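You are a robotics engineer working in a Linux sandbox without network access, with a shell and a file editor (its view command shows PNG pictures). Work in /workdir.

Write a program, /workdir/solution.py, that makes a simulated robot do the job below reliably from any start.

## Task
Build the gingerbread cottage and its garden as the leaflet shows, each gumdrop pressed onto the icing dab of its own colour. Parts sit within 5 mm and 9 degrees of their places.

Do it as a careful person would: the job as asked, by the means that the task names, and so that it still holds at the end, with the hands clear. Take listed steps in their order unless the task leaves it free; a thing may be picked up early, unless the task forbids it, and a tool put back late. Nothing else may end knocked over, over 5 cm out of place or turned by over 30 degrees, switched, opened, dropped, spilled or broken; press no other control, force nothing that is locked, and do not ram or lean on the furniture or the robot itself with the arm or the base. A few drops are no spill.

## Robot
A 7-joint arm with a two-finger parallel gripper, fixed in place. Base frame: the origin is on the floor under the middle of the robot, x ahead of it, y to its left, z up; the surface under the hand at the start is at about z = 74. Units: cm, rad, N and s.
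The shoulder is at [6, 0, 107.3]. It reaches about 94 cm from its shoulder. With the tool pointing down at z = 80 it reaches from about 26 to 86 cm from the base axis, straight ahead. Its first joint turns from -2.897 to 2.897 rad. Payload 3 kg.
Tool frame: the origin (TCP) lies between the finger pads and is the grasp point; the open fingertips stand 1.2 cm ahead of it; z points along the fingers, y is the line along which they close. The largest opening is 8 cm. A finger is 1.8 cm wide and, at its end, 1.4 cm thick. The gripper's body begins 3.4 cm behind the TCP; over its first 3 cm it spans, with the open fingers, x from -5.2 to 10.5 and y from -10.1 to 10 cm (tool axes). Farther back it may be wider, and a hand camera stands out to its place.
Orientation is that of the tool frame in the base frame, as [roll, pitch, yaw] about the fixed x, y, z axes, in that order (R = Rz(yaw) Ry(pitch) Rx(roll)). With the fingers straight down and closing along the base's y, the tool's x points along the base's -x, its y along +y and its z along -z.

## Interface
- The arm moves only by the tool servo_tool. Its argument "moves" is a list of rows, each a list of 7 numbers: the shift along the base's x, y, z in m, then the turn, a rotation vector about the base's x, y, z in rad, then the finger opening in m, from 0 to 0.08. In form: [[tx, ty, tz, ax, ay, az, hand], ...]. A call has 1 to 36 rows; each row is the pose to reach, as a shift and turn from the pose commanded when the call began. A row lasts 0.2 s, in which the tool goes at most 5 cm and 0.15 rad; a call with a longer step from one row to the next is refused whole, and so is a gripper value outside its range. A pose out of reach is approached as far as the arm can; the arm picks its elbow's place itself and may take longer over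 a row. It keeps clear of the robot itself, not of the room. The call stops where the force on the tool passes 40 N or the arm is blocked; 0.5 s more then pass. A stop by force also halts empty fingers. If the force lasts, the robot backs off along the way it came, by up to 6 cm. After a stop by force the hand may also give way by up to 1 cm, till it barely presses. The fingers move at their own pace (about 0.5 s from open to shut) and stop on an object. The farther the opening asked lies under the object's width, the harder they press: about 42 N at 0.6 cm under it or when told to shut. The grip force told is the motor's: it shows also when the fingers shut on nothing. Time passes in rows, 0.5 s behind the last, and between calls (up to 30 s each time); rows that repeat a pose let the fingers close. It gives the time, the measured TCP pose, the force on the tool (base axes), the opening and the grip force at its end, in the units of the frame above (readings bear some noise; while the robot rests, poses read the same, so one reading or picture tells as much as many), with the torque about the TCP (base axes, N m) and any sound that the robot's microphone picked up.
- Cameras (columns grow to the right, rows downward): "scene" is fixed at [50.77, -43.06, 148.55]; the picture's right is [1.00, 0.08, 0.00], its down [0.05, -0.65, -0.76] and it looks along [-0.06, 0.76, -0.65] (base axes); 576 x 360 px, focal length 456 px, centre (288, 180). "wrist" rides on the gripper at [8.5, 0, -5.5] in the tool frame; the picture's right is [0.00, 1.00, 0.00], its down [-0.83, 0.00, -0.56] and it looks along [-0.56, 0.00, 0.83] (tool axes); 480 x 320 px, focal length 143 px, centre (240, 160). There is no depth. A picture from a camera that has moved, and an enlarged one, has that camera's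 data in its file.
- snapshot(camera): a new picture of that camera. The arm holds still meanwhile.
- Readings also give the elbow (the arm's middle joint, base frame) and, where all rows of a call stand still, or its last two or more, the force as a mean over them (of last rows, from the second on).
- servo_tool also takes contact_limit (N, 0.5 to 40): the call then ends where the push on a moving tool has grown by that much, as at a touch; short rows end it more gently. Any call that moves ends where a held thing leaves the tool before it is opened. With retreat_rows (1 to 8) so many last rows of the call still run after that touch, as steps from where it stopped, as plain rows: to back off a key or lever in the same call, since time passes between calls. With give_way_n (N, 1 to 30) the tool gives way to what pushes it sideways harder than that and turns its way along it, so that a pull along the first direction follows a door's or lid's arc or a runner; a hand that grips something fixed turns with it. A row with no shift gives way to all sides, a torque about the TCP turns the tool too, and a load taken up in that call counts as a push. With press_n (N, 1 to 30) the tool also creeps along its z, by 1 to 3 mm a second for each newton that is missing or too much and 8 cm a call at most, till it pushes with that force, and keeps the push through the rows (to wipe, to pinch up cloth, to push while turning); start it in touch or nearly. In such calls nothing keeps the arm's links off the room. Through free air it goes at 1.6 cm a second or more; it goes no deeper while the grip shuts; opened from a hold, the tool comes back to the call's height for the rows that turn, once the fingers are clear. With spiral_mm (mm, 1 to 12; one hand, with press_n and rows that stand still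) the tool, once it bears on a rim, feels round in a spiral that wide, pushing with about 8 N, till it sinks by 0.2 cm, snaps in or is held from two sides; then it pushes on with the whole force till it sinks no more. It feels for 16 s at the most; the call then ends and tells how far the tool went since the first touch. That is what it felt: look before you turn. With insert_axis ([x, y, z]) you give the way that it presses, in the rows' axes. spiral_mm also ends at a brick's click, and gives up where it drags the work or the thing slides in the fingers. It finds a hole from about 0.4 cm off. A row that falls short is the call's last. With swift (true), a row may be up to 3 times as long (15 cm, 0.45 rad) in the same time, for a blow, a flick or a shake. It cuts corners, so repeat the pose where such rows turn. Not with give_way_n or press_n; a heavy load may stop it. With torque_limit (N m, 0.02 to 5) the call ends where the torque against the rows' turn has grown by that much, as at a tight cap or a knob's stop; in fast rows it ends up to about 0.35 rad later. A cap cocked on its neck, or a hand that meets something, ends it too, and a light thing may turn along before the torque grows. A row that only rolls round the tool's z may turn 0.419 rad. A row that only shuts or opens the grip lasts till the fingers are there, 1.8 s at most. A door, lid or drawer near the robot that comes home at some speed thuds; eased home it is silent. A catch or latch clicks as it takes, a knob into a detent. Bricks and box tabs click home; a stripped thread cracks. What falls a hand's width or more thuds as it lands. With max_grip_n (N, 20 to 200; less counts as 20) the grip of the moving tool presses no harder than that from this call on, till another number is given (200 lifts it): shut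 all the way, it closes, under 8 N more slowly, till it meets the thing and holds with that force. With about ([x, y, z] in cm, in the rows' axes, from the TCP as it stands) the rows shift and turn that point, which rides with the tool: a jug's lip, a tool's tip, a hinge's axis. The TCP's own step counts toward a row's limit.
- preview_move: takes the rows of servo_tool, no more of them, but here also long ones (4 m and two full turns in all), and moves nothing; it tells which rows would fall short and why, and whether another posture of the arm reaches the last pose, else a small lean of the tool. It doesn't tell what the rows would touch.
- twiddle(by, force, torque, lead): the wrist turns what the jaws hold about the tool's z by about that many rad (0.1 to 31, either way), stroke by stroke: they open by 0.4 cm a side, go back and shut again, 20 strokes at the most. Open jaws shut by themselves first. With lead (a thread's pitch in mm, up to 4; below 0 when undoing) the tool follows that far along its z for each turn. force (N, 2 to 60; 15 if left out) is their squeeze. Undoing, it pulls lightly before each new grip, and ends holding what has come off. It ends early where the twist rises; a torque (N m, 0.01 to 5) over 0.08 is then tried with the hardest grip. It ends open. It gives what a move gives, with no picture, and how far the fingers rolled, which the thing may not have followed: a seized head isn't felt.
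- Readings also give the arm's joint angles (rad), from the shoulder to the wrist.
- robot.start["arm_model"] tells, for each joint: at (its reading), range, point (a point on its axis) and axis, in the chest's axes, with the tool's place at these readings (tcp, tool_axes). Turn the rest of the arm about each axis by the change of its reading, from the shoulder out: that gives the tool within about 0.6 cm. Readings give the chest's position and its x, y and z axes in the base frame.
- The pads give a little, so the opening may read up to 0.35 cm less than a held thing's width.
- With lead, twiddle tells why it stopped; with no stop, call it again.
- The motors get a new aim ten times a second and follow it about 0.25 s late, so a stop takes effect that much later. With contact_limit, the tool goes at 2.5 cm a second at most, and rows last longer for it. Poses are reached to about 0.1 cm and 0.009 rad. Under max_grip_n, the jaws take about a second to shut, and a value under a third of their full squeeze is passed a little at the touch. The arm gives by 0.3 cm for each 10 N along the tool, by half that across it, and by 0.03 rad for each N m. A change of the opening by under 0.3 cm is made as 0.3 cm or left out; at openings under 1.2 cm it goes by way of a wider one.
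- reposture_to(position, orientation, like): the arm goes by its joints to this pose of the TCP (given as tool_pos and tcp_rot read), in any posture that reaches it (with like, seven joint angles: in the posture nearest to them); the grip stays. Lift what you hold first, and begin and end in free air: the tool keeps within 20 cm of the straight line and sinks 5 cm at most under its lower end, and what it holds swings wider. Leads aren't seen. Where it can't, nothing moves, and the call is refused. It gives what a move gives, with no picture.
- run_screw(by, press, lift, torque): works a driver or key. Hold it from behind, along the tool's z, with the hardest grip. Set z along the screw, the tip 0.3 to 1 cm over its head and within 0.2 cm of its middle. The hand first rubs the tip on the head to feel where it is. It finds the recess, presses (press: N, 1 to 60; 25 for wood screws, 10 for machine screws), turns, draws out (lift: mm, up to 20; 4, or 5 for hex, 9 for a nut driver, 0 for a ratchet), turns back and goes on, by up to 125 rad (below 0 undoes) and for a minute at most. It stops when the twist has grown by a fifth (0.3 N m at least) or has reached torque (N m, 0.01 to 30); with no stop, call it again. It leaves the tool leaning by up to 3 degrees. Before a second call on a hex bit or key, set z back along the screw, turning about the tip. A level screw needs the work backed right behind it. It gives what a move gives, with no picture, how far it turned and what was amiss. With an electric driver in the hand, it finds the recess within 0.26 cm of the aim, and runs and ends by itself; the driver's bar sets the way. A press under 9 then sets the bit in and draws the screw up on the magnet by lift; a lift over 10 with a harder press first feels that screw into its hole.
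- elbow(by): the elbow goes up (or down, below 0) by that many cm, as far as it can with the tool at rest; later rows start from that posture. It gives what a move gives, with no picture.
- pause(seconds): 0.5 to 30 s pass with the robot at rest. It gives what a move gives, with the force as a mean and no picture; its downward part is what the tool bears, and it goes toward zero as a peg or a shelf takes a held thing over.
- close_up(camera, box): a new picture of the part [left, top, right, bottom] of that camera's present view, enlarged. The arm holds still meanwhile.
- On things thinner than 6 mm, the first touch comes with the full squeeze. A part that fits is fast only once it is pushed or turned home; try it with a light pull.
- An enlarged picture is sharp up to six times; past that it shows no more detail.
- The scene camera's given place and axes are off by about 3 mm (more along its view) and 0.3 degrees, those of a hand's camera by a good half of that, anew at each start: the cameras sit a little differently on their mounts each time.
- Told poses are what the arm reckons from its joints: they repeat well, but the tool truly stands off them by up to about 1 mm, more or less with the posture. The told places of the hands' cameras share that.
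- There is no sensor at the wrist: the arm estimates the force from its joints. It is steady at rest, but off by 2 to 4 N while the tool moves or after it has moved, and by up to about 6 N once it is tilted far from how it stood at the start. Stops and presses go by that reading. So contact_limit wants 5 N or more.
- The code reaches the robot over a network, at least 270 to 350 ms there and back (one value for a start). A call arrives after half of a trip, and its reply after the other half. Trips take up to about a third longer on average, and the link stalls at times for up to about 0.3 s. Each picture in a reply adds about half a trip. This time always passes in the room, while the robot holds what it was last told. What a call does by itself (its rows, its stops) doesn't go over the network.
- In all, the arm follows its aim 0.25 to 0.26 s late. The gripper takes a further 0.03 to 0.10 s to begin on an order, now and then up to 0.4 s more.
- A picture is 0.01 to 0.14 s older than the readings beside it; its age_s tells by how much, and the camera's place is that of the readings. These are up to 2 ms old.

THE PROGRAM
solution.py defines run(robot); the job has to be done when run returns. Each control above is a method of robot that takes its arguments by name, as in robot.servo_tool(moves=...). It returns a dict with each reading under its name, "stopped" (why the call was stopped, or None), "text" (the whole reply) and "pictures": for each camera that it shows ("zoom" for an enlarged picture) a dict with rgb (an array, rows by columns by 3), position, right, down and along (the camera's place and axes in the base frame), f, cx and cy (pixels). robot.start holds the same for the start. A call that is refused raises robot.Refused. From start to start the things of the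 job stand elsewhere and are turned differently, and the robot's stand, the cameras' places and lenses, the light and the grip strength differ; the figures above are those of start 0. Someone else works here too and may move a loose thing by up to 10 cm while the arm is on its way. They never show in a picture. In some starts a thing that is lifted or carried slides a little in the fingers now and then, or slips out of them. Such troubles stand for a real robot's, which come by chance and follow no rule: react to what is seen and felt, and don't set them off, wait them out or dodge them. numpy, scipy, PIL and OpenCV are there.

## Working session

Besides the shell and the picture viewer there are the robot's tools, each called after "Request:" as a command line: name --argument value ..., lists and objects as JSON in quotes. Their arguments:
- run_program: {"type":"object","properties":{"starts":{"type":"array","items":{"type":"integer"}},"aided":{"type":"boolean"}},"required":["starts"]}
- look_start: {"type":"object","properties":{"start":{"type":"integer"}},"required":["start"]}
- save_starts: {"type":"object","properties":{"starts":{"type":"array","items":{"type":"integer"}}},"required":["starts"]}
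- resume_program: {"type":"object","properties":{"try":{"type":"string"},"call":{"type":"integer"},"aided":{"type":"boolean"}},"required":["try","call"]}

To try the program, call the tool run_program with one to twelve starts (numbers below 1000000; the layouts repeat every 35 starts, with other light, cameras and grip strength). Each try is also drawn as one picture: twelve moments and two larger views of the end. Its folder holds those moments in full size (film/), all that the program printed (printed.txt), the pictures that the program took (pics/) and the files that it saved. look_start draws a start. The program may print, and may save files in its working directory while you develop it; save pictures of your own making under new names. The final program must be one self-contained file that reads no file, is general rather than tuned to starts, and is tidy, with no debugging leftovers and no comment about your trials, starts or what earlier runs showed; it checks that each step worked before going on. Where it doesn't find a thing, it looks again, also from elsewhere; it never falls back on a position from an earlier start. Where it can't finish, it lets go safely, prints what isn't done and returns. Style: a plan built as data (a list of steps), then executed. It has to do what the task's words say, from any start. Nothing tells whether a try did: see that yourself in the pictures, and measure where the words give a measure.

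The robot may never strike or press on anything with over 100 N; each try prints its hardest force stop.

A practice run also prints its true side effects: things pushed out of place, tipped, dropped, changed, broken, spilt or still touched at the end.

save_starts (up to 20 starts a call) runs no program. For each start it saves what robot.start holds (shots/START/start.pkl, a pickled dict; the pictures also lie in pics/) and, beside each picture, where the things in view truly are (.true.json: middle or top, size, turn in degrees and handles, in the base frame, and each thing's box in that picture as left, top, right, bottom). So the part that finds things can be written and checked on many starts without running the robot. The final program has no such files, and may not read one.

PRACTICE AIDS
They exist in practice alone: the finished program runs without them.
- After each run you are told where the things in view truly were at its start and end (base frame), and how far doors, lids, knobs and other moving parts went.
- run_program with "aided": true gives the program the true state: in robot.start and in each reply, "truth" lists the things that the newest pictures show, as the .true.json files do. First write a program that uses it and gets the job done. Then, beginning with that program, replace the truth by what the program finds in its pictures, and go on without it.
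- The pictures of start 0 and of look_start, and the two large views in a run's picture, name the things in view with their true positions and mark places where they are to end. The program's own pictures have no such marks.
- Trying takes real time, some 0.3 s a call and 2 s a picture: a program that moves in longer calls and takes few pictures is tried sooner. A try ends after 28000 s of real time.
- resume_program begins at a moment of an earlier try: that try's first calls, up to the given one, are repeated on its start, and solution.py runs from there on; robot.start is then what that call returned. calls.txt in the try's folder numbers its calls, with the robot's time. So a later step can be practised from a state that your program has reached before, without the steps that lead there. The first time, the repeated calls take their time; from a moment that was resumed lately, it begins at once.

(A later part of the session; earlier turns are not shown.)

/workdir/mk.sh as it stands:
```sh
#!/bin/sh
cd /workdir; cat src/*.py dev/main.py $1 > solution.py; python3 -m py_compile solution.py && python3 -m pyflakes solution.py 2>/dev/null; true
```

View /workdir/pics/m.png

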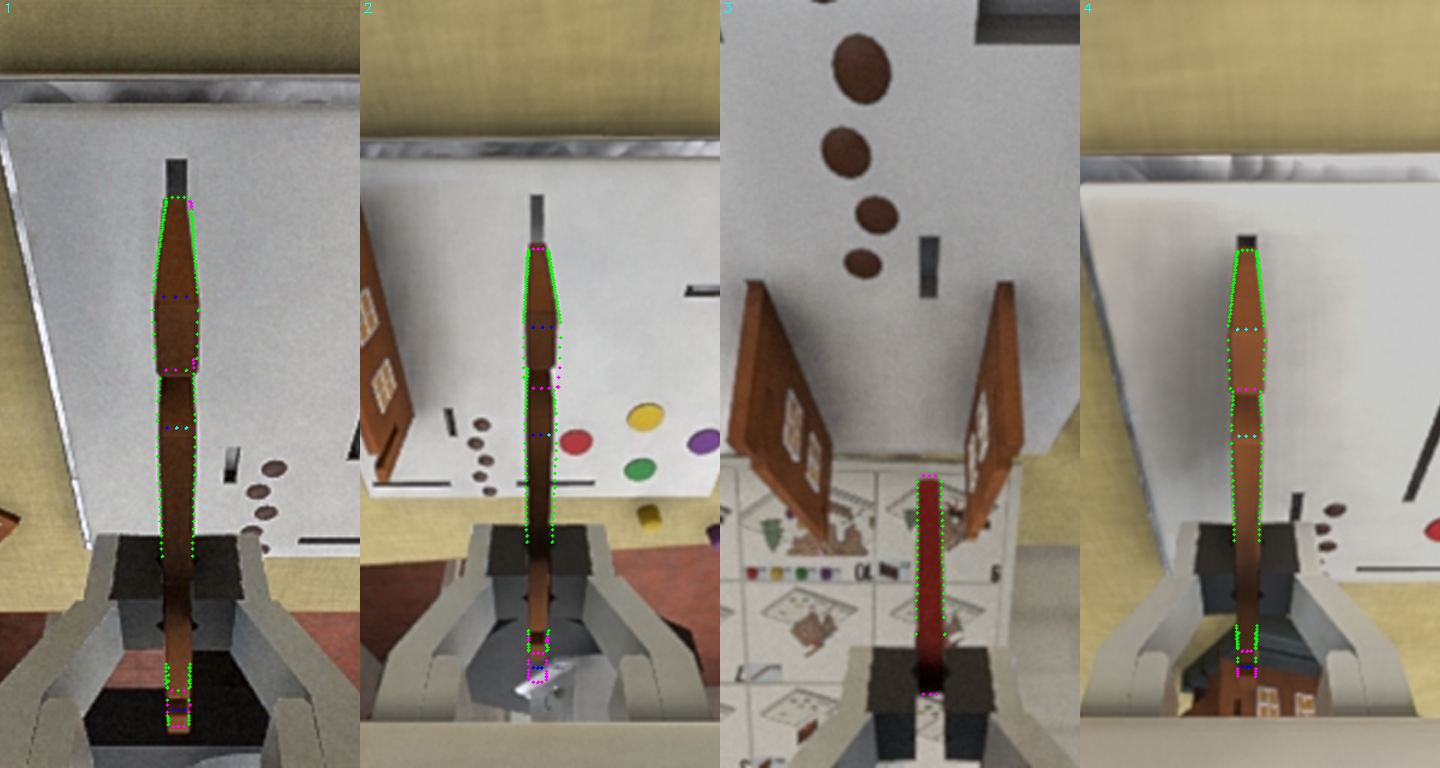

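```bash
cd /workdir && ./mk.sh && wc -l src/* solution.py && cat src/a_core.py
```

```text
   220 src/a_core.py
   177 src/b_shapes.py
   264 src/c_view.py
   259 src/d_scene.py
    88 src/e_plan.py
   286 src/f_build.py
  1344 solution.py
  2638 total
import itertools
from collections import namedtuple

import cv2
import numpy as np
from scipy import ndimage
from scipy.spatial.transform import Rotation

TABLE = 74.0
UP = np.array([0.0, 0.0, 1.0])


class Trouble(Exception):
    """Something didn't go as it should."""


# ------------------------------------------------------------------ poses (4 x 4, cm)

def pose(at=(0, 0, 0), turn=(0, 0, 0)):
    T = np.eye(4)
    T[:3, :3] = cv2.Rodrigues(np.array(turn, float))[0]
    T[:3, 3] = at
    return T


def shift(x=0.0, y=0.0, z=0.0):
    return pose((x, y, z))


def rot(x=0.0, y=0.0, z=0.0):
    return pose(turn=(x, y, z))


def inv(T):
    U = np.eye(4)
    U[:3, :3] = T[:3, :3].T
    U[:3, 3] = -T[:3, :3].T @ T[:3, 3]
    return U


def apply(T, points):
    return np.asarray(points, float) @ T[:3, :3].T + T[:3, 3]


def rotvec(T):
    return Rotation.from_matrix(T[:3, :3]).as_rotvec()


def yaw_of(T):
    return np.arctan2(T[1, 0], T[0, 0])


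def wrap(angle):
    return (angle + np.pi) % (2 * np.pi) - np.pi


def unit(v):
    return v / np.maximum(np.linalg.norm(v, axis=-1, keepdims=True), 1e-9)


def lean(tool):
    """How far the fingers point away from straight down."""
    return np.arctan2(np.hypot(*tool[:2, 2]), -tool[2, 2])


def hand_down(heading, tilt=0.0):
    """Fingers down, the camera looking along heading; tilt swings the fingers that way."""
    return rot(z=heading) @ rot(y=np.pi - tilt)


# ------------------------------------------------------------------ the arm

class Arm:
    """Kinematics and motion. Keeps the commanded pose, from which the rows count."""

    def __init__(self, robot):
        self.robot = robot
        start, model = robot.start, robot.start["arm_model"]
        chest = shift(*start["chest position"])
        chest[:3, :3] = np.array(start["chest axes"]).T
        self.points = apply(chest, model["point"])
        self.axes = unit(np.array(model["axis"]) @ chest[:3, :3].T)
        self.zero = np.array(model["at"])
        self.limits = np.array(model["range"])
        self.shoulder = self.points[0]
        self.read(start)
        self.home = self.tool.copy()
        self.aim = self.tool.copy()
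        self.opening = 8.0
        self.heard = ""
        self.trust = 0.0

    def read(self, reply):
        self.reply = reply
        self.tool = shift(*reply["tool_pos"])
        self.tool[:3, :3] = Rotation.from_euler("xyz", reply["tcp_rot"]).as_matrix()
        self.joints = np.array(reply["joint angles"])
        self.force = np.array(reply["contact_force"])
        self.gap = reply["finger_gap"]

    def rebase(self, seen):
        """Brings the commanded pose in line with the finer pose that comes with a picture."""
        position = self.trust * self.aim[:3, 3] + (1 - self.trust) * seen[:3, 3]
        self.aim = seen.copy()
        self.aim[:3, 3] = position
        self.trust = 0.4

    def azimuth(self, point):
        return np.arctan2(point[1] - self.shoulder[1], point[0] - self.shoulder[0])

    def radius(self, point):
        return np.hypot(*(point[:2] - self.shoulder[:2]))

    def polar(self, azimuth, radius, z):
        return np.array([*(self.shoulder[:2] + radius * np.array([np.cos(azimuth), np.sin(azimuth)])), z])

    def forward(self, q):
        """The tool's pose, the joints' points and their axes at the angles q."""
        T, points, axes = np.eye(4), [], []
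        for point, axis, angle in zip(self.points, self.axes, q - self.zero):
            points.append(apply(T, point))
            axes.append(T[:3, :3] @ axis)
            step = pose(turn=axis * angle)
            step[:3, 3] = point - step[:3, :3] @ point
            T = T @ step
        return T @ self.home, np.array(points), np.array(axes)

    def solve(self, T):
        """Elbow-up joint angles for the pose T, or None if it isn't within easy reach."""
        azimuth = self.azimuth(T[:3, 3])
        middle = self.limits[6].mean()
        roll = middle + wrap(azimuth - np.arctan2(-T[0, 1], T[1, 1]) - middle)
        q = np.array([azimuth, 0.5, 0.0, 1.6, 0.0, 1.0, roll])
        low, high = self.limits[:, 0] + 0.12, self.limits[:, 1] - 0.12
        low[3] = 0.65
        for _ in range(40):
            now, points, axes = self.forward(q)
            error = np.r_[T[:3, 3] - now[:3, 3], 30 * rotvec(T @ inv(now))]
            if np.abs(error).max() < 0.05:
                q[6] = middle + wrap(q[6] - middle)
                return q if low[6] < q[6] < high[6] else None
            J = np.c_[np.cross(axes, now[:3, 3] - points), 30 * axes].T
            step = J.T @ np.linalg.solve(J @ J.T + 2 * np.eye(6), error)
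            q += step * min(1, 0.5 / np.abs(step).max())
            q[:6] = np.clip(q[:6], low[:6], high[:6])
        return None

    def line(self, start, end, step=4.0, swing=0.13):
        """Poses along the straight way from start to end."""
        way, turn = end[:3, 3] - start[:3, 3], rotvec(end @ inv(start))
        count = int(max(1, np.ceil(np.linalg.norm(way) / step), np.ceil(np.linalg.norm(turn) / swing)))
        poses = []
        for share in np.arange(1, count + 1) / count:
            T = pose(turn=turn * share) @ start
            T[:3, 3] = start[:3, 3] + way * share
            poses.append(T)
        return poses

    def arc(self, start, end, joints, inward):
        """Poses round the shoulder from start to end, rolling the way that leads to the joint angles."""
        (a, lean_a, heading_a), (b, lean_b, heading_b) = (self.stance(T) for T in (start, end))
        b[0] = a[0] + wrap(b[0] - a[0])
        likely = b[0] - a[0] - (0 if joints is None else joints[6] - self.joints[6])
        spin = likely + wrap(heading_b - heading_a - likely)
        length = np.linalg.norm((b - a) * [max(a[1], b[1]), 1, 1]) + 3 * inward
        turning = abs(spin) + np.linalg.norm(lean_b - lean_a) + abs(b[0] - a[0] - spin) * max(lean(start), lean(end))
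        count = int(np.ceil(max(length / 3.6, turning / 0.125)))
        poses = []
        for share in [*(np.arange(count) + 0.5) / max(count, 1), 1]:
            azimuth, radius, z = a + (b - a) * share
            tip = rot(z=azimuth)[:3, :3] @ (lean_a + (lean_b - lean_a) * share)
            at = self.polar(azimuth, radius - inward * np.sin(np.pi * share), z)
            poses.append(pose(at, tip) @ hand_down(heading_a + spin * share))
        return poses

    def stance(self, T):
        """A pose as its azimuth, radius and height, the turn that tips it (in axes that turn with the azimuth), its heading."""
        tip = unit(np.cross(-UP, T[:3, 2])) * lean(T)
        azimuth = self.azimuth(T[:3, 3])
        return (np.array([azimuth, self.radius(T[:3, 3]), T[2, 3]]), rot(z=-azimuth)[:3, :3] @ tip,
                yaw_of(pose(turn=-tip) @ T) + np.pi)

    def follow(self, poses, **options):
        """Sends the poses as rows. Returns why the arm stopped, or None."""
        poses = list(poses)
        while poses:
            rows = []
            while poses and len(rows) < 36:
                turn = rotvec(poses[0] @ inv(self.aim))
                if rows and np.linalg.norm(turn) > 2.9:
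                    break
                last = poses.pop(0)
                rows.append([*(last[:3, 3] - self.aim[:3, 3]) / 100, *turn, self.opening / 100])
            self.read(self.robot.servo_tool(moves=[[float(v) for v in row] for row in rows], **options))
            self.heard += "".join(line for line in self.reply["text"].splitlines() if "heard" in line)
            astray = np.linalg.norm(self.tool[:3, 3] - last[:3, 3]) > 1.0
            if self.reply["stopped"] or astray:
                self.aim, self.trust = self.tool.copy(), 0.0
                return self.reply["stopped"] or "fell short"
            if np.abs(last - self.aim).max() > 2:
                self.trust = 0.0
            self.aim = last
        return None

    def move(self, *ends, step=4.0, **options):
        poses = [self.aim]
        for end in ends:
            poses += self.line(poses[-1], end, step)
        return self.follow(poses[1:], **options)

    def raise_elbow(self):
        """Brings back an elbow that has wandered off sideways."""
        if abs(self.joints[2]) > 0.6:
            self.read(self.robot.elbow(by=30))
            self.aim, self.trust = self.tool.copy(), 0.0

    def jaws(self, opening):
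        self.opening = opening
        self.follow([self.aim])
        return self.gap
```

```bash
cd /workdir && cat src/b_shapes.py src/c_view.py
```

```text
# ------------------------------------------------------------------ shapes

class Prism:
    """An outline in the x-y plane of `frame`, drawn out along its z from low to high."""

    def __init__(self, colour, outline, low, high, frame=np.eye(4)):
        outline = np.array(outline, float)
        ahead = np.roll(outline, -1, 0)
        if (outline[:, 0] * ahead[:, 1] - outline[:, 1] * ahead[:, 0]).sum() < 0:
            outline = outline[::-1]
        self.colour, self.outline, self.low, self.high, self.frame = colour, outline, low, high, frame
        self.sides = np.roll(outline, -1, 0) - outline
        self.rings = apply(frame, [[[x, y, z] for x, y in outline] for z in (low, high)])

    def placed(self, T):
        return Prism(self.colour, self.outline, self.low, self.high, T @ self.frame)

    def edges(self, pitch):
        """Points along the edges, each with the edge's direction and its two faces' normals."""
        normals = unit(np.c_[self.sides[:, 1], -self.sides[:, 0], np.zeros(len(self.sides))]) @ self.frame[:3, :3].T
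        axis, rows = self.frame[:3, 2], []
        for k, normal in enumerate(normals):
            (a, b), (c, d) = self.rings[:, k], self.rings[:, (k + 1) % len(normals)]
            for start, end, other in ((a, c, -axis), (b, d, axis), (a, b, normals[k - 1])):
                length = np.linalg.norm(end - start)
                if length > 0.22:
                    count = max(1, round(length / pitch))
                    for share in (np.arange(count) + 1) / (count + 1):
                        rows.append([start + share * (end - start), (end - start) / length, normal, other])
        return np.reshape(rows, (-1, 4, 3))

    def cloud(self, pitch=0.7):
        """Points over both ends and the edges, for clearances."""
        low, high = self.outline.min(0), self.outline.max(0)
        grid = np.mgrid[low[0] + 0.2:high[0]:1.5 * pitch, low[1] + 0.2:high[1]:1.5 * pitch].reshape(2, -1).T
        grid = grid[self.contains(grid)]
        ends = [apply(self.frame, np.c_[grid, np.full(len(grid), z)]) for z in (self.low, self.high)]
        return np.concatenate([*self.rings, self.edges(pitch)[:, 0], *ends])

    def crossings(self, a, b):
        way, to = (b - a)[:, None], self.outline[None] - a[:, None]
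        det = way[..., 0] * self.sides[:, 1] - way[..., 1] * self.sides[:, 0] + 1e-12
        t = (to[..., 0] * self.sides[:, 1] - to[..., 1] * self.sides[:, 0]) / det
        s = (to[..., 0] * way[..., 1] - to[..., 1] * way[..., 0]) / det
        return ((t >= 0) & (t < 1) & (s >= 0) & (s < 1)).sum(1)

    def contains(self, points):
        return self.crossings(points, points + [313.7, 171.3]) % 2 == 1

    def hides(self, eye, points):
        """Which of the points can't be seen from eye because of this prism."""
        back = inv(self.frame)
        eye, way = apply(back, eye), apply(back, points) - apply(back, eye)
        ends = (np.array([[self.low], [self.high]]) - eye[2]) / (way[:, 2] + 1e-12)
        near, far = np.maximum(ends.min(0), 0), np.minimum(ends.max(0), 1)
        a, b = (eye[:2] + way[:, :2] * np.clip(t, 0, 1)[:, None] for t in (near, far))
        return (near < far) & ((self.crossings(a, b) > 0) | self.contains(a))


class Shape:
    """Prisms, the first one lowest, and marks: points on edges that show in a picture."""

    def __init__(self, prisms, marks=None, pitch=0.3):
        self.prisms = prisms
        marks = marks or [(prism.colour, prism.edges(pitch)) for prism in prisms]
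        self.marks = np.concatenate([rows for _, rows in marks])
        self.colours = np.concatenate([[colour] * len(rows) for colour, rows in marks])
        self.cloud = np.concatenate([prism.cloud() for prism in prisms])
        self.low, self.high = self.cloud.min(0), self.cloud.max(0)
        self.middle = (self.low + self.high) / 2

    def placed(self, T):
        return [prism.placed(T) for prism in self.prisms]


def rectangle(x0, x1, y0, y1):
    return [(x0, y0), (x1, y0), (x1, y1), (x0, y1)]


def block(colour, x0, x1, y0, y1, z0, z1):
    return Prism(colour, rectangle(x0, x1, y0, y1), z0, z1)


def circle(radius, x=0.0, y=0.0, count=16):
    angles = np.arange(count) * 2 * np.pi / count
    return np.c_[x + radius * np.cos(angles), y + radius * np.sin(angles)]


def plate(colour, half):
    """An upright biscuit, given by the right half of its outline, with its foot's middle at the origin."""
    outline = half + [(-x, z) for x, z in half[::-1] if x]
    return Shape([Prism(colour, outline, -0.3, 0.3, rot(x=np.pi / 2))], pitch=0.2)


def notch(x, mouth, floor):
    lip = mouth + np.sign(floor - mouth) * 0.28
    return [(x - 0.53, mouth), (x - 0.34, lip), (x - 0.34, floor), (x + 0.34, floor), (x + 0.34, lip), (x + 0.53, mouth)]


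def gumdrop(colour):
    """A stack of discs; its marks lie on the smooth skin, with normals a little to either side."""
    profile = np.array([(1.02, 0), (1.01, 0.4), (1.0, 0.8), (0.98, 1.25), (0.88, 1.54), (0.7, 1.78), (0.37, 1.92), (0, 1.95)])
    discs = [Prism(colour, circle(r1), z0, z1) for (_, z0), (r1, z1) in zip(profile[:-2], profile[1:])]
    rows = []
    for k, (radius, z) in enumerate(profile[:-1]):
        below = np.array([0, -1.0]) if k == 0 else unit((profile[k] - profile[k - 1])[::-1] * [1, -1])
        above = unit((profile[k + 1] - profile[k])[::-1] * [1, -1])
        for angle in np.arange(32) * np.pi / 16:
            turn, side = rot(z=angle)[:3, :3], np.pi / 32
            rows.append(np.array([[radius, 0, z], [0, 1, 0], [below[0], 0, below[1]], [above[0], 0, above[1]]]) @ turn.T)
            middle, along = (profile[k] + profile[k + 1]) / 2, unit(profile[k + 1] - profile[k])
            rows.append(np.array([[middle[0], 0, middle[1]], [along[0], 0, along[1]],
                                  [above[0], -side, above[1]], [above[0], side, above[1]]]) @ turn.T)
    return Shape(discs, [(colour, np.array(rows))])


def rim(prism, pitch, side):
    """Marks round the prism's top that count as an outline from anywhere above; side is -1 round a hole."""
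    rows = prism.edges(pitch)
    rows = rows[rows[:, 3, 2] > 0.5]
    rows[:, 2] = 0.01 * side * rows[:, 2] - UP
    return rows


def board():
    """The cake board, with the middle of its iced top at the origin."""
    slots = [block("dark", x - a, x + a, y - b, y + b, -0.01, 0) for x, y, a, b in SLOTS]
    dabs = [Prism(colour, circle(1.21, x, y, 24), 0, 0.2) for colour, (x, y) in DABS.items()]
    marks = [("white", rim(slot, 0.3, -1)) for slot in slots] + [(dab.colour, dab.edges(0.4)) for dab in dabs]
    marks.append(("foil", rim(block("foil", -14.48, 14.48, -11.98, 11.98, -1.21, -1.2), 1.2, 1)))
    return Shape([block("white", -14, 14, -11.5, 11.5, -2, -0.01)] + slots + dabs, marks)


SLOTS = [(-8.7, 3.5, 0.33, 6.46), (-0.3, 3.5, 0.33, 6.46), (-6.1, -3.4, 0.33, 1.26),
         (9.0, 5.5, 1.46, 0.33), (-10.0, -9.5, 3.06, 0.33), (1.2, -9.5, 3.06, 0.33)]
DABS = {"red": (2.5, -5.2), "yellow": (7.0, -3.0), "green": (7.5, -8.0), "purple": (11.6, -5.2)}
GABLE = notch(4.2, 0, 3.1) + [(5.8, 0), (5.8, 2.8), (6.67, 3.35), (7.78, 4.62), (7.22, 5.1), (6.56, 4.48), (0.2, 9.8)]
BOUGHS = [(1.4, 1.2), (3.2, 1.2), (1.8, 3.4), (2.6, 3.4), (1.35, 5.4), (1.9, 5.4)]
SHAPES = {
    "board": board(),
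    "wall": plate("biscuit", [(6.4, 0), (6.4, 6.9)] + notch(4.8, 6.9, 3.9)[::-1]),
    "window gable": plate("biscuit", GABLE),
    "doorway gable": plate("biscuit", [(0, 4.3), (0.92, 3.92), (1.3, 3.0), (1.3, 0)] + GABLE),
    "door": plate("red", [(1.2, 0), (1.2, 3.9), (1.11, 4.36), (0.85, 4.75), (0.46, 5.01), (0, 5.1)]),
    "forked tree": plate("fir", [(1.4, 0)] + [(x, z + 1) for x, z in BOUGHS] + [(0.95, 8)] + notch(0, 8, 4.4)[:2:-1]),
    "pointed tree": plate("fir", notch(0, 0, 3.6)[3:] + [(1.4, 0)] + BOUGHS + [(0, 8.6)]),
    "fence": plate("biscuit", [(3, 0), (3, 3.4), (2.25, 4.2), (1.5, 3.4), (0.75, 4.2), (0, 3.4)]),
    "roof": Shape([block("biscuit", -4.15, 4.15, -6.4, 6.4, 0, 0.6)]
                  + [block("pink", -0.83, 0.83, y - 0.83, y + 0.83, 0.6, 2.0) for y in (-4, 0, 4)]),
    "wafer": Shape([Prism("wafer", circle(0.7), -6, 6, shift(z=0.7) @ rot(y=np.pi / 2))]),
    "big rack": Shape([block("dark", -6.45, 6.45, -8.0, 8.0, 0, 2.0)]),
    "small rack": Shape([block("dark", -3.7, 3.7, -8.9, 8.9, 0, 2.0)]),
    "leaflet": Shape([Prism("paper", rectangle(-21, 21, 0, 29.7), -0.3, 0, rot(x=1.09))], pitch=1.0),
    **{colour + " gumdrop": gumdrop(colour) for colour in DABS},
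}
RACKS = {
    "big rack": [("wall", -5.7), ("wall", -1.9), ("window gable", 1.9), ("doorway gable", 5.7)],
    "small rack": [("forked tree", -7.2), ("pointed tree", -3.6), ("door", 0), ("fence", 3.6), ("fence", 7.2)],
}


def hand_boxes(gap):
    """The hand as boxes (x0, x1, y0, y1, z0, z1) in the tool's frame: fingers first."""
    finger = [(0.9, 0, 1.4, -0.7, 1.2), (1.0, 0.7, 1.8, -1.3, -0.7), (1.0, 1.0, 2.2, -1.9, -1.3), (1.1, 1.1, 2.6, -3.4, -1.9)]
    boxes = [(-x, x, *sorted((side * (gap / 2 + a), side * (gap / 2 + b))), z0, z1)
             for x, a, b, z0, z1 in finger for side in (-1, 1)]
    return np.array(boxes + [(-2.0, 2.0, -10.1, 10.1, -6.0, -3.4), (-3.0, 3.0, -10.3, 10.3, -11, -6.0),
                             (-5.3, -2.0, -2.5, 2.5, -7.0, -3.4), (6.8, 10.7, -1.6, 1.6, -9.5, -4.6),
                             (2.0, 7.0, -1.0, 1.0, -9.5, -6.5), (-6.0, 6.0, -6.0, 6.0, -28, -10.5)])


def pads(gap):
    """The two dark finger pads in the tool's frame."""
    outline = [(-0.9, -0.6), (0.9, -0.6), (0.9, 0.88), (0.58, 1.2), (-0.58, 1.2), (-0.9, 0.88)]
    return Shape([Prism("dark", outline, low, low + 0.95, rot(x=np.pi / 2)) for low in (gap / 2, -gap / 2 - 0.95)], pitch=0.15)


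# ------------------------------------------------------------------ pictures

# log(red / green), log(blue / green), their spread, least and most brightness, all against the board's white
COLOURS = {
    "table": (0.07, -0.34, 0.06, 0.3, 2), "tray": (-0.42, 0.24, 0.2, 0.2, 2), "white": (0, 0, 0.06, 0.55, 2),
    "paper": (0.02, -0.09, 0.06, 0.45, 2), "dark": (-0.09, 0.05, 0.14, 0, 0.38), "biscuit": (0.48, -0.47, 0.11, 0.12, 2),
    "pink": (0.45, 0.19, 0.11, 0.3, 2), "wafer": (0.24, -0.5, 0.06, 0.3, 2), "fir": (-0.5, -0.48, 0.15, 0.08, 2),
    "red": (1.1, 0.0, 0.25, 0.2, 2), "yellow": (0.18, -1.25, 0.25, 0.3, 2), "green": (-0.75, -0.64, 0.2, 0.2, 2),
    "purple": (0.53, 0.68, 0.2, 0.15, 2), "foil": (0, 0.04, 0.06, 0.3, 2),
}
MOUNT = shift(8.5, 0, -5.56) @ rot(y=-0.597) @ rot(z=np.pi / 2)


def strangeness(rgb, colour):
    """How many spreads the white-balanced pixels lie from the colour."""
    red, blue, spread, least, most = COLOURS[colour]
    logs = np.log(rgb + 0.01)
    bright = rgb.max(-1)
    hue = np.hypot(logs[..., 0] - logs[..., 1] - red, (logs[..., 2] - logs[..., 1] - blue) / 1.3) / spread
    return np.hypot(hue, np.maximum(np.maximum(least - bright, bright - most), 0) / 0.06)


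def likeness(rgb, colour):
    return 1 / (1 + (strangeness(rgb, colour) / 1.7) ** 4)


class View:
    """One picture of the wrist camera, white-balanced, with the camera's corrected pose."""

    def __init__(self, picture, white, amend, gap):
        self.told = shift(*picture["position"])
        axes = np.array([picture[key] for key in ("right", "down", "along")]).T
        self.told[:3, :3] = Rotation.from_matrix(axes).as_matrix()
        self.f, self.centre = picture["f"], np.array([picture["cx"], picture["cy"]]) - 0.5
        self.rgb = (np.asarray(picture["rgb"]) / white).astype(np.float32)
        self.T = self.told @ amend
        self.tool = self.told @ inv(MOUNT)
        boxes = hand_boxes(gap)[:9] + [-0.15, 0.15, -0.05, 0.05, -0.1, 0.15]
        self.hand = [block("white", *box).placed(self.tool) for box in boxes]

    @property
    def eye(self):
        return self.T[:3, 3]

    def project(self, points):
        local = apply(inv(self.T), points)
        return self.centre + self.f * local[..., :2] / np.maximum(local[..., 2:], 0.05)

    def sample(self, pixels):
        pixels = pixels.astype(np.float32)
        return cv2.remap(self.rgb, pixels[..., 0], pixels[..., 1], cv2.INTER_LINEAR, borderValue=(1, 0, 1))

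    def shows(self, points, blockers=(), border=5):
        pixels = self.project(points)
        seen = ((pixels > border) & (pixels < np.array(self.rgb.shape[1::-1]) - border)).all(1)
        for prism in [*blockers, *self.hand]:
            seen[seen] = ~prism.hides(self.eye, points[seen])
        return seen

    def top_view(self, centre, half, scale):
        """The level plane through centre as this picture shows it: rows along y, columns along x."""
        steps = (np.arange(2 * half + 1) - half) / scale
        return self.sample(self.project(centre + np.dstack([*np.meshgrid(steps, steps), np.zeros((len(steps),) * 2)])))


def stencil(prisms, eye, centre, half, scale):
    """Which prism, counted from 1, the top view round centre would show at each pixel."""
    labels = np.zeros((2 * half + 1,) * 2, np.uint8)
    floor = prisms[0].rings[..., 2].max()
    for label, prism in enumerate(prisms, 1):
        rings = prism.rings.copy()
        if label > 1:
            rings[..., 2] = np.maximum(rings[..., 2], floor)
        flat = eye + (rings - eye) * ((centre[2] - eye[2]) / np.minimum(rings[..., 2:] - eye[2], -1))
        low, high = np.round(((flat - centre)[..., :2] * scale + half) * 16).astype(np.int32)
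        for polygon in (low, high, *np.stack([low, high, np.roll(high, -1, 0), np.roll(low, -1, 0)], 1)):
            cv2.fillPoly(labels, [polygon], label, shift=4)
    return labels


def match(view, prisms, near, radius, yaws, scale, taken):
    """The best score, and its pose, of the prisms' coloured silhouette over places round near and the yaws."""
    corners = np.concatenate([prism.rings.reshape(-1, 3) for prism in prisms])
    centre = near + UP * prisms[0].rings[..., 2].max()
    slant = np.linalg.norm((view.eye - near)[:2]) / (view.eye[2] - near[2])
    size = 1.25 * np.linalg.norm(corners[:, :2], axis=1).max() + np.ptp(corners[:, 2]) * min(slant, 1.5) + 1.5
    half, span = int(size * scale), int(np.ceil(radius * scale))
    top = view.top_view(centre, half + span, scale)
    colours = np.array([""] + [prism.colour for prism in prisms])
    maps = {colour: likeness(top, colour) for colour in set(colours[1:])}
    ground = np.maximum(likeness(top, "table"), likeness(top, "tray")) - maps[colours[1]]
    steps = (np.arange(2 * span + 1) - span) / scale
    places = near[:2] + np.dstack(np.meshgrid(steps, steps))
    barred = np.zeros(places.shape[:2], bool)
    for T, extent in taken:
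        barred |= (np.abs((places - T[:2, 3]) @ rot(z=yaw_of(T))[:2, :2]) < extent).all(2)
    best = (-1.0, shift(*near))
    for yaw in yaws:
        labels = stencil([prism.placed(shift(*near) @ rot(z=yaw)) for prism in prisms], view.eye, centre, half, scale)
        away = cv2.distanceTransform((labels == 0).astype(np.uint8), cv2.DIST_L2, 3)
        ring = ((away > 0) & (away <= max(0.7 * scale, 2))).astype(np.float32)
        masks = {colour: (colours[labels] == colour).astype(np.float32) for colour in maps}
        weights = {colour: mask.sum() ** 0.3 for colour, mask in masks.items() if mask.any()}
        body = sum(cv2.matchTemplate(maps[colour], masks[colour] * (weight / masks[colour].sum()), cv2.TM_CCORR)
                   for colour, weight in weights.items()) / sum(weights.values())
        scores = body * (1 + cv2.matchTemplate(ground, ring / ring.sum(), cv2.TM_CCORR)) / 2
        scores[barred] = -1
        where = np.unravel_index(scores.argmax(), scores.shape)
        if scores[where] > best[0]:
            best = (float(scores[where]), shift(*places[where], near[2]) @ rot(z=yaw))
    return best


def search(view, prisms, near, radius, yaws, scale, taken=()):
    """Looks for a thing that stands within radius of near, but not in the `taken` rectangles (pose, half size)."""
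    score, T = match(view, prisms, near, radius, yaws, scale, taken)
    if np.linalg.norm(T[:3, 3] - near) > 3:
        score, T = match(view, prisms, T[:3, 3], 4, yaws, scale, taken)
    fine = yaw_of(T) + np.arange(-3, 4) * 0.035 if len(yaws) > 1 else yaws
    return match(view, prisms, T[:3, 3], 1.2, fine, 2 * scale, taken)


def trace(view, shape, T, reach, blockers):
    """For the marks in view: their points, their normals in the picture and up to three edges found along those."""
    points, along, first, second = (shape.marks @ T[:3, :3].T).transpose(1, 0, 2)
    points = points + T[:3, 3]
    sight = unit(view.eye - points)
    facing = np.sort([(first * sight).sum(1), (second * sight).sum(1)], 0)
    outline = facing[0] <= 0
    crease = (facing[0] > 0.2) & ((first * second).sum(1) < 0.6)
    keep = (facing[1] > 0) & (outline | crease) & (np.abs((along * sight).sum(1)) < 0.995)
    outward = unit(first + second)
    keep[keep] = view.shows((points + 0.1 * outward + 0.05 * sight)[keep], [*shape.placed(T), *blockers])
    for prism in blockers:
        alike = keep & outline & (shape.colours == prism.colour)
        if alike.any():
            keep[alike] = ~prism.hides(view.eye, (points + 0.06 * outward - 25 * sight)[alike])
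    if not keep.any():
        return None
    points, along, outward, outline, colours = (a[keep] for a in (points, along, outward, outline, shape.colours))
    pixels = view.project(points)
    tangent = unit(view.project(points + 0.01 * along) - pixels)
    normal = tangent[:, ::-1] * [1, -1]
    normal *= np.sign(((view.project(points + 0.01 * outward) - pixels) * normal).sum(1))[:, None]
    zoom = view.f / apply(inv(view.T), points)[:, 2]
    limit = np.clip(reach * zoom, 2.0, 45)
    steps = np.arange(-np.ceil(limit.max()) - 4, np.ceil(limit.max()) + 4.1, 0.5)
    lines = pixels[:, None] + steps[:, None] * normal[:, None]
    profile = sum(view.sample(lines + side * tangent[:, None]) for side in (-1.2, 0, 1.2)) / 3
    smooth = ndimage.gaussian_filter1d(profile, 1.5, axis=1)
    slope = np.linalg.norm(ndimage.gaussian_filter1d(profile, 1.8, axis=1, order=1), axis=2)
    strange = np.zeros_like(slope)
    for colour in set(colours):
        strange[colours == colour] = strangeness(smooth[colours == colour], colour)
    light = smooth.mean(2)
    inside, outside = np.roll(strange, 5, 1), np.roll(strange, -5, 1)
    drop = np.where((colours == "white")[:, None], (np.roll(light, 4, 1) - np.roll(light, -4, 1)) * 25, outside - inside)
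    suits = np.where(outline[:, None], np.clip(drop / 2, 0, 1), 0.5 * (outside < 2.2)) * (inside < 2.6)
    peak = (slope > np.roll(slope, 1, 1)) & (slope >= np.roll(slope, -1, 1)) & (np.abs(steps) <= limit[:, None])
    merit = peak * suits * np.clip(slope / 0.03 - 0.2, 0, 1) ** 0.5 * (1 + np.minimum(slope, 0.1) * 5) / 1.5
    rows, picks = np.arange(len(points))[:, None], np.clip(np.argsort(-merit, 1)[:, :3], 1, len(steps) - 2)
    a, b, c = (slope[rows, picks + k] for k in (-1, 0, 1))
    offsets = steps[picks] + 0.5 * np.clip(0.5 * (a - c) / (a - 2 * b + c - 1e-9), -1, 1)
    return dict(points=shape.marks[keep, 0], normal=normal, zoom=zoom, noise=np.hypot(0.35, 0.015 * zoom), outline=outline,
                merit=merit[rows, picks], found=(pixels * normal).sum(1)[:, None] + offsets)


def misfit(view, sighting, T, tolerance, swell=0.0):
    """Each mark's distance from the likeliest edge, in units of its noise, and the weight that it earns."""
    noise = sighting["noise"][:, None]
    expected = (view.project(apply(T, sighting["points"])) * sighting["normal"]).sum(1)[:, None]
    gaps = expected + swell * noise * sighting["outline"][:, None] - sighting["found"]
    weights = sighting["merit"] / (1 + (gaps / np.hypot(1.5 * noise, tolerance * sighting["zoom"][:, None])) ** 2) ** 2
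    rows, picks = np.arange(len(gaps)), weights.argmax(1)
    return (gaps / noise)[rows, picks], weights[rows, picks]


def adjust(views, shape, place, slack, reach, blockers=()):
    """Fits numbers, expected within slack of zero, so that the shape's edges meet those in the pictures.

    place(numbers, view) gives the shape's pose for a view. Blur may swell the outline a little in each picture.
    Returns the numbers and the share of the outline that was found.
    """
    count = len(slack)
    slack = np.r_[slack, np.ones(len(views))]
    numbers = np.zeros(len(slack))
    for scope in (reach, reach / 2, min(reach / 4, 0.1)):
        sightings = [(k, view, trace(view, shape, place(numbers[:count], view), scope, blockers))
                     for k, view in enumerate(views, count)]
        sightings = [entry for entry in sightings if entry[2]]
        for tolerance in scope * np.array([0.8, 0.5, 0.3, 0.15, 0.1]):
            normal, pull = np.eye(len(slack)), -numbers / slack
            for k, view, sighting in sightings:
                gaps, weights = misfit(view, sighting, place(numbers[:count], view), tolerance, numbers[k])
                tries = numbers[:count] + 1e-3 * np.r_[np.zeros((1, count)), np.diag(slack[:count])]
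                pixels = np.array([view.project(apply(place(row, view), sighting["points"])) for row in tries])
                slopes = np.zeros((len(gaps), len(slack)))
                slopes[:, :count] = (((pixels[1:] - pixels[0]) * sighting["normal"]).sum(2) * 1e3 / sighting["noise"]).T
                slopes[:, k] = sighting["outline"]
                weights = weights * min(1, 40 / len(gaps)) / (1 + (tolerance / 0.06) ** 2)
                normal += slopes.T @ (slopes * weights[:, None])
                pull -= slopes.T @ (gaps * weights)
            numbers = numbers + slack * np.linalg.solve(normal, pull)
    hits = []
    for k, view, sighting in sightings:
        gaps, weights = misfit(view, sighting, place(numbers[:count], view), 0.03, numbers[k])
        hits += list(((np.abs(gaps) < 3.5) & (weights > 0.01))[sighting["outline"]])
    return numbers[:count], sum(hits) / max(len(hits), 12)


def fit(views, shape, T, slack, reach, blockers=()):
    """The shape's pose near T; slack is how far it may be shifted along and turned about its own axes."""
    numbers, share = adjust(views, shape, lambda x, view: T @ pose(x[:3], x[3:]), slack, reach, blockers)
    return T @ pose(numbers[:3], numbers[3:]), share


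def slide(view, shape, hold, back, blockers):
    """How far a held part has slid out along the fingers, or by up to `back` in, going by the ends of its outline."""
    slides = np.arange(-back, 1.0, 0.025)
    sighting = trace(view, shape, view.tool @ shift(z=0.4 - back / 2) @ hold, 0.65 + back / 2, blockers)
    if sighting is None:
        return 0.0
    expected = np.array([(view.project(apply(view.tool @ shift(z=z) @ hold, sighting["points"])) * sighting["normal"]).sum(1)
                         for z in slides])
    rate = np.abs(expected[-1] - expected[0]) / np.ptp(slides) + 1e-6
    gaps = (expected[..., None] - sighting["found"]) / rate[:, None]
    votes = (sighting["merit"] / (1 + (gaps / 0.08) ** 2) ** 2).max(2)
    scores = votes[:, sighting["outline"] & (rate > 0.3 * sighting["zoom"])].sum(1)
    return slides[scores.argmax()] if scores.max() > scores[np.abs(slides) < 0.13].max() + 0.9 else 0.0


class Camera:
    """The wrist camera. Every picture also tells the arm where its commanded pose really lies."""

    def __init__(self, arm):
        self.arm = arm
        self.white = np.array([200.0, 200.0, 195.0])
        self.amend = np.eye(4)
        self.lens = View(arm.robot.start["pictures"]["wrist"], self.white, self.amend, arm.gap)

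    def shoot(self, points):
        """A picture that is enlarged to just hold the points."""
        size = np.array(self.lens.rgb.shape[1::-1], float)
        self.lens.T = self.arm.aim @ MOUNT
        pixels = np.clip(self.lens.project(points), 0, size)
        half = size * np.clip(1.12 * (np.ptp(pixels, axis=0) / size).max(), 1 / 6, 1) / 2
        middle = np.clip((pixels.min(0) + pixels.max(0)) / 2, half, size - half)
        reply = self.arm.robot.close_up(camera="wrist", box=[float(v) for v in (*middle - half, *middle + half)])
        view = View(reply["pictures"]["zoom"], self.white, self.amend, self.arm.gap)
        self.arm.rebase(view.tool)
        return view

    def calibrate(self):
        """Finds how the camera sits on its mount from where it sees the finger pads."""
        gap = self.arm.jaws(3.0)
        view = self.shoot(apply(self.arm.aim, 1.2 * pads(gap).cloud))
        view.hand = view.hand[2:]
        numbers, share = adjust([view], pads(gap), lambda x, _: view.told @ inv(pose(x[:3], x[3:])) @ inv(MOUNT),
                                [0.15] * 3 + [0.002] * 3, 0.4)
        if share > 0.5:
            self.amend = pose(numbers[:3], numbers[3:])
        return share > 0.5
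```

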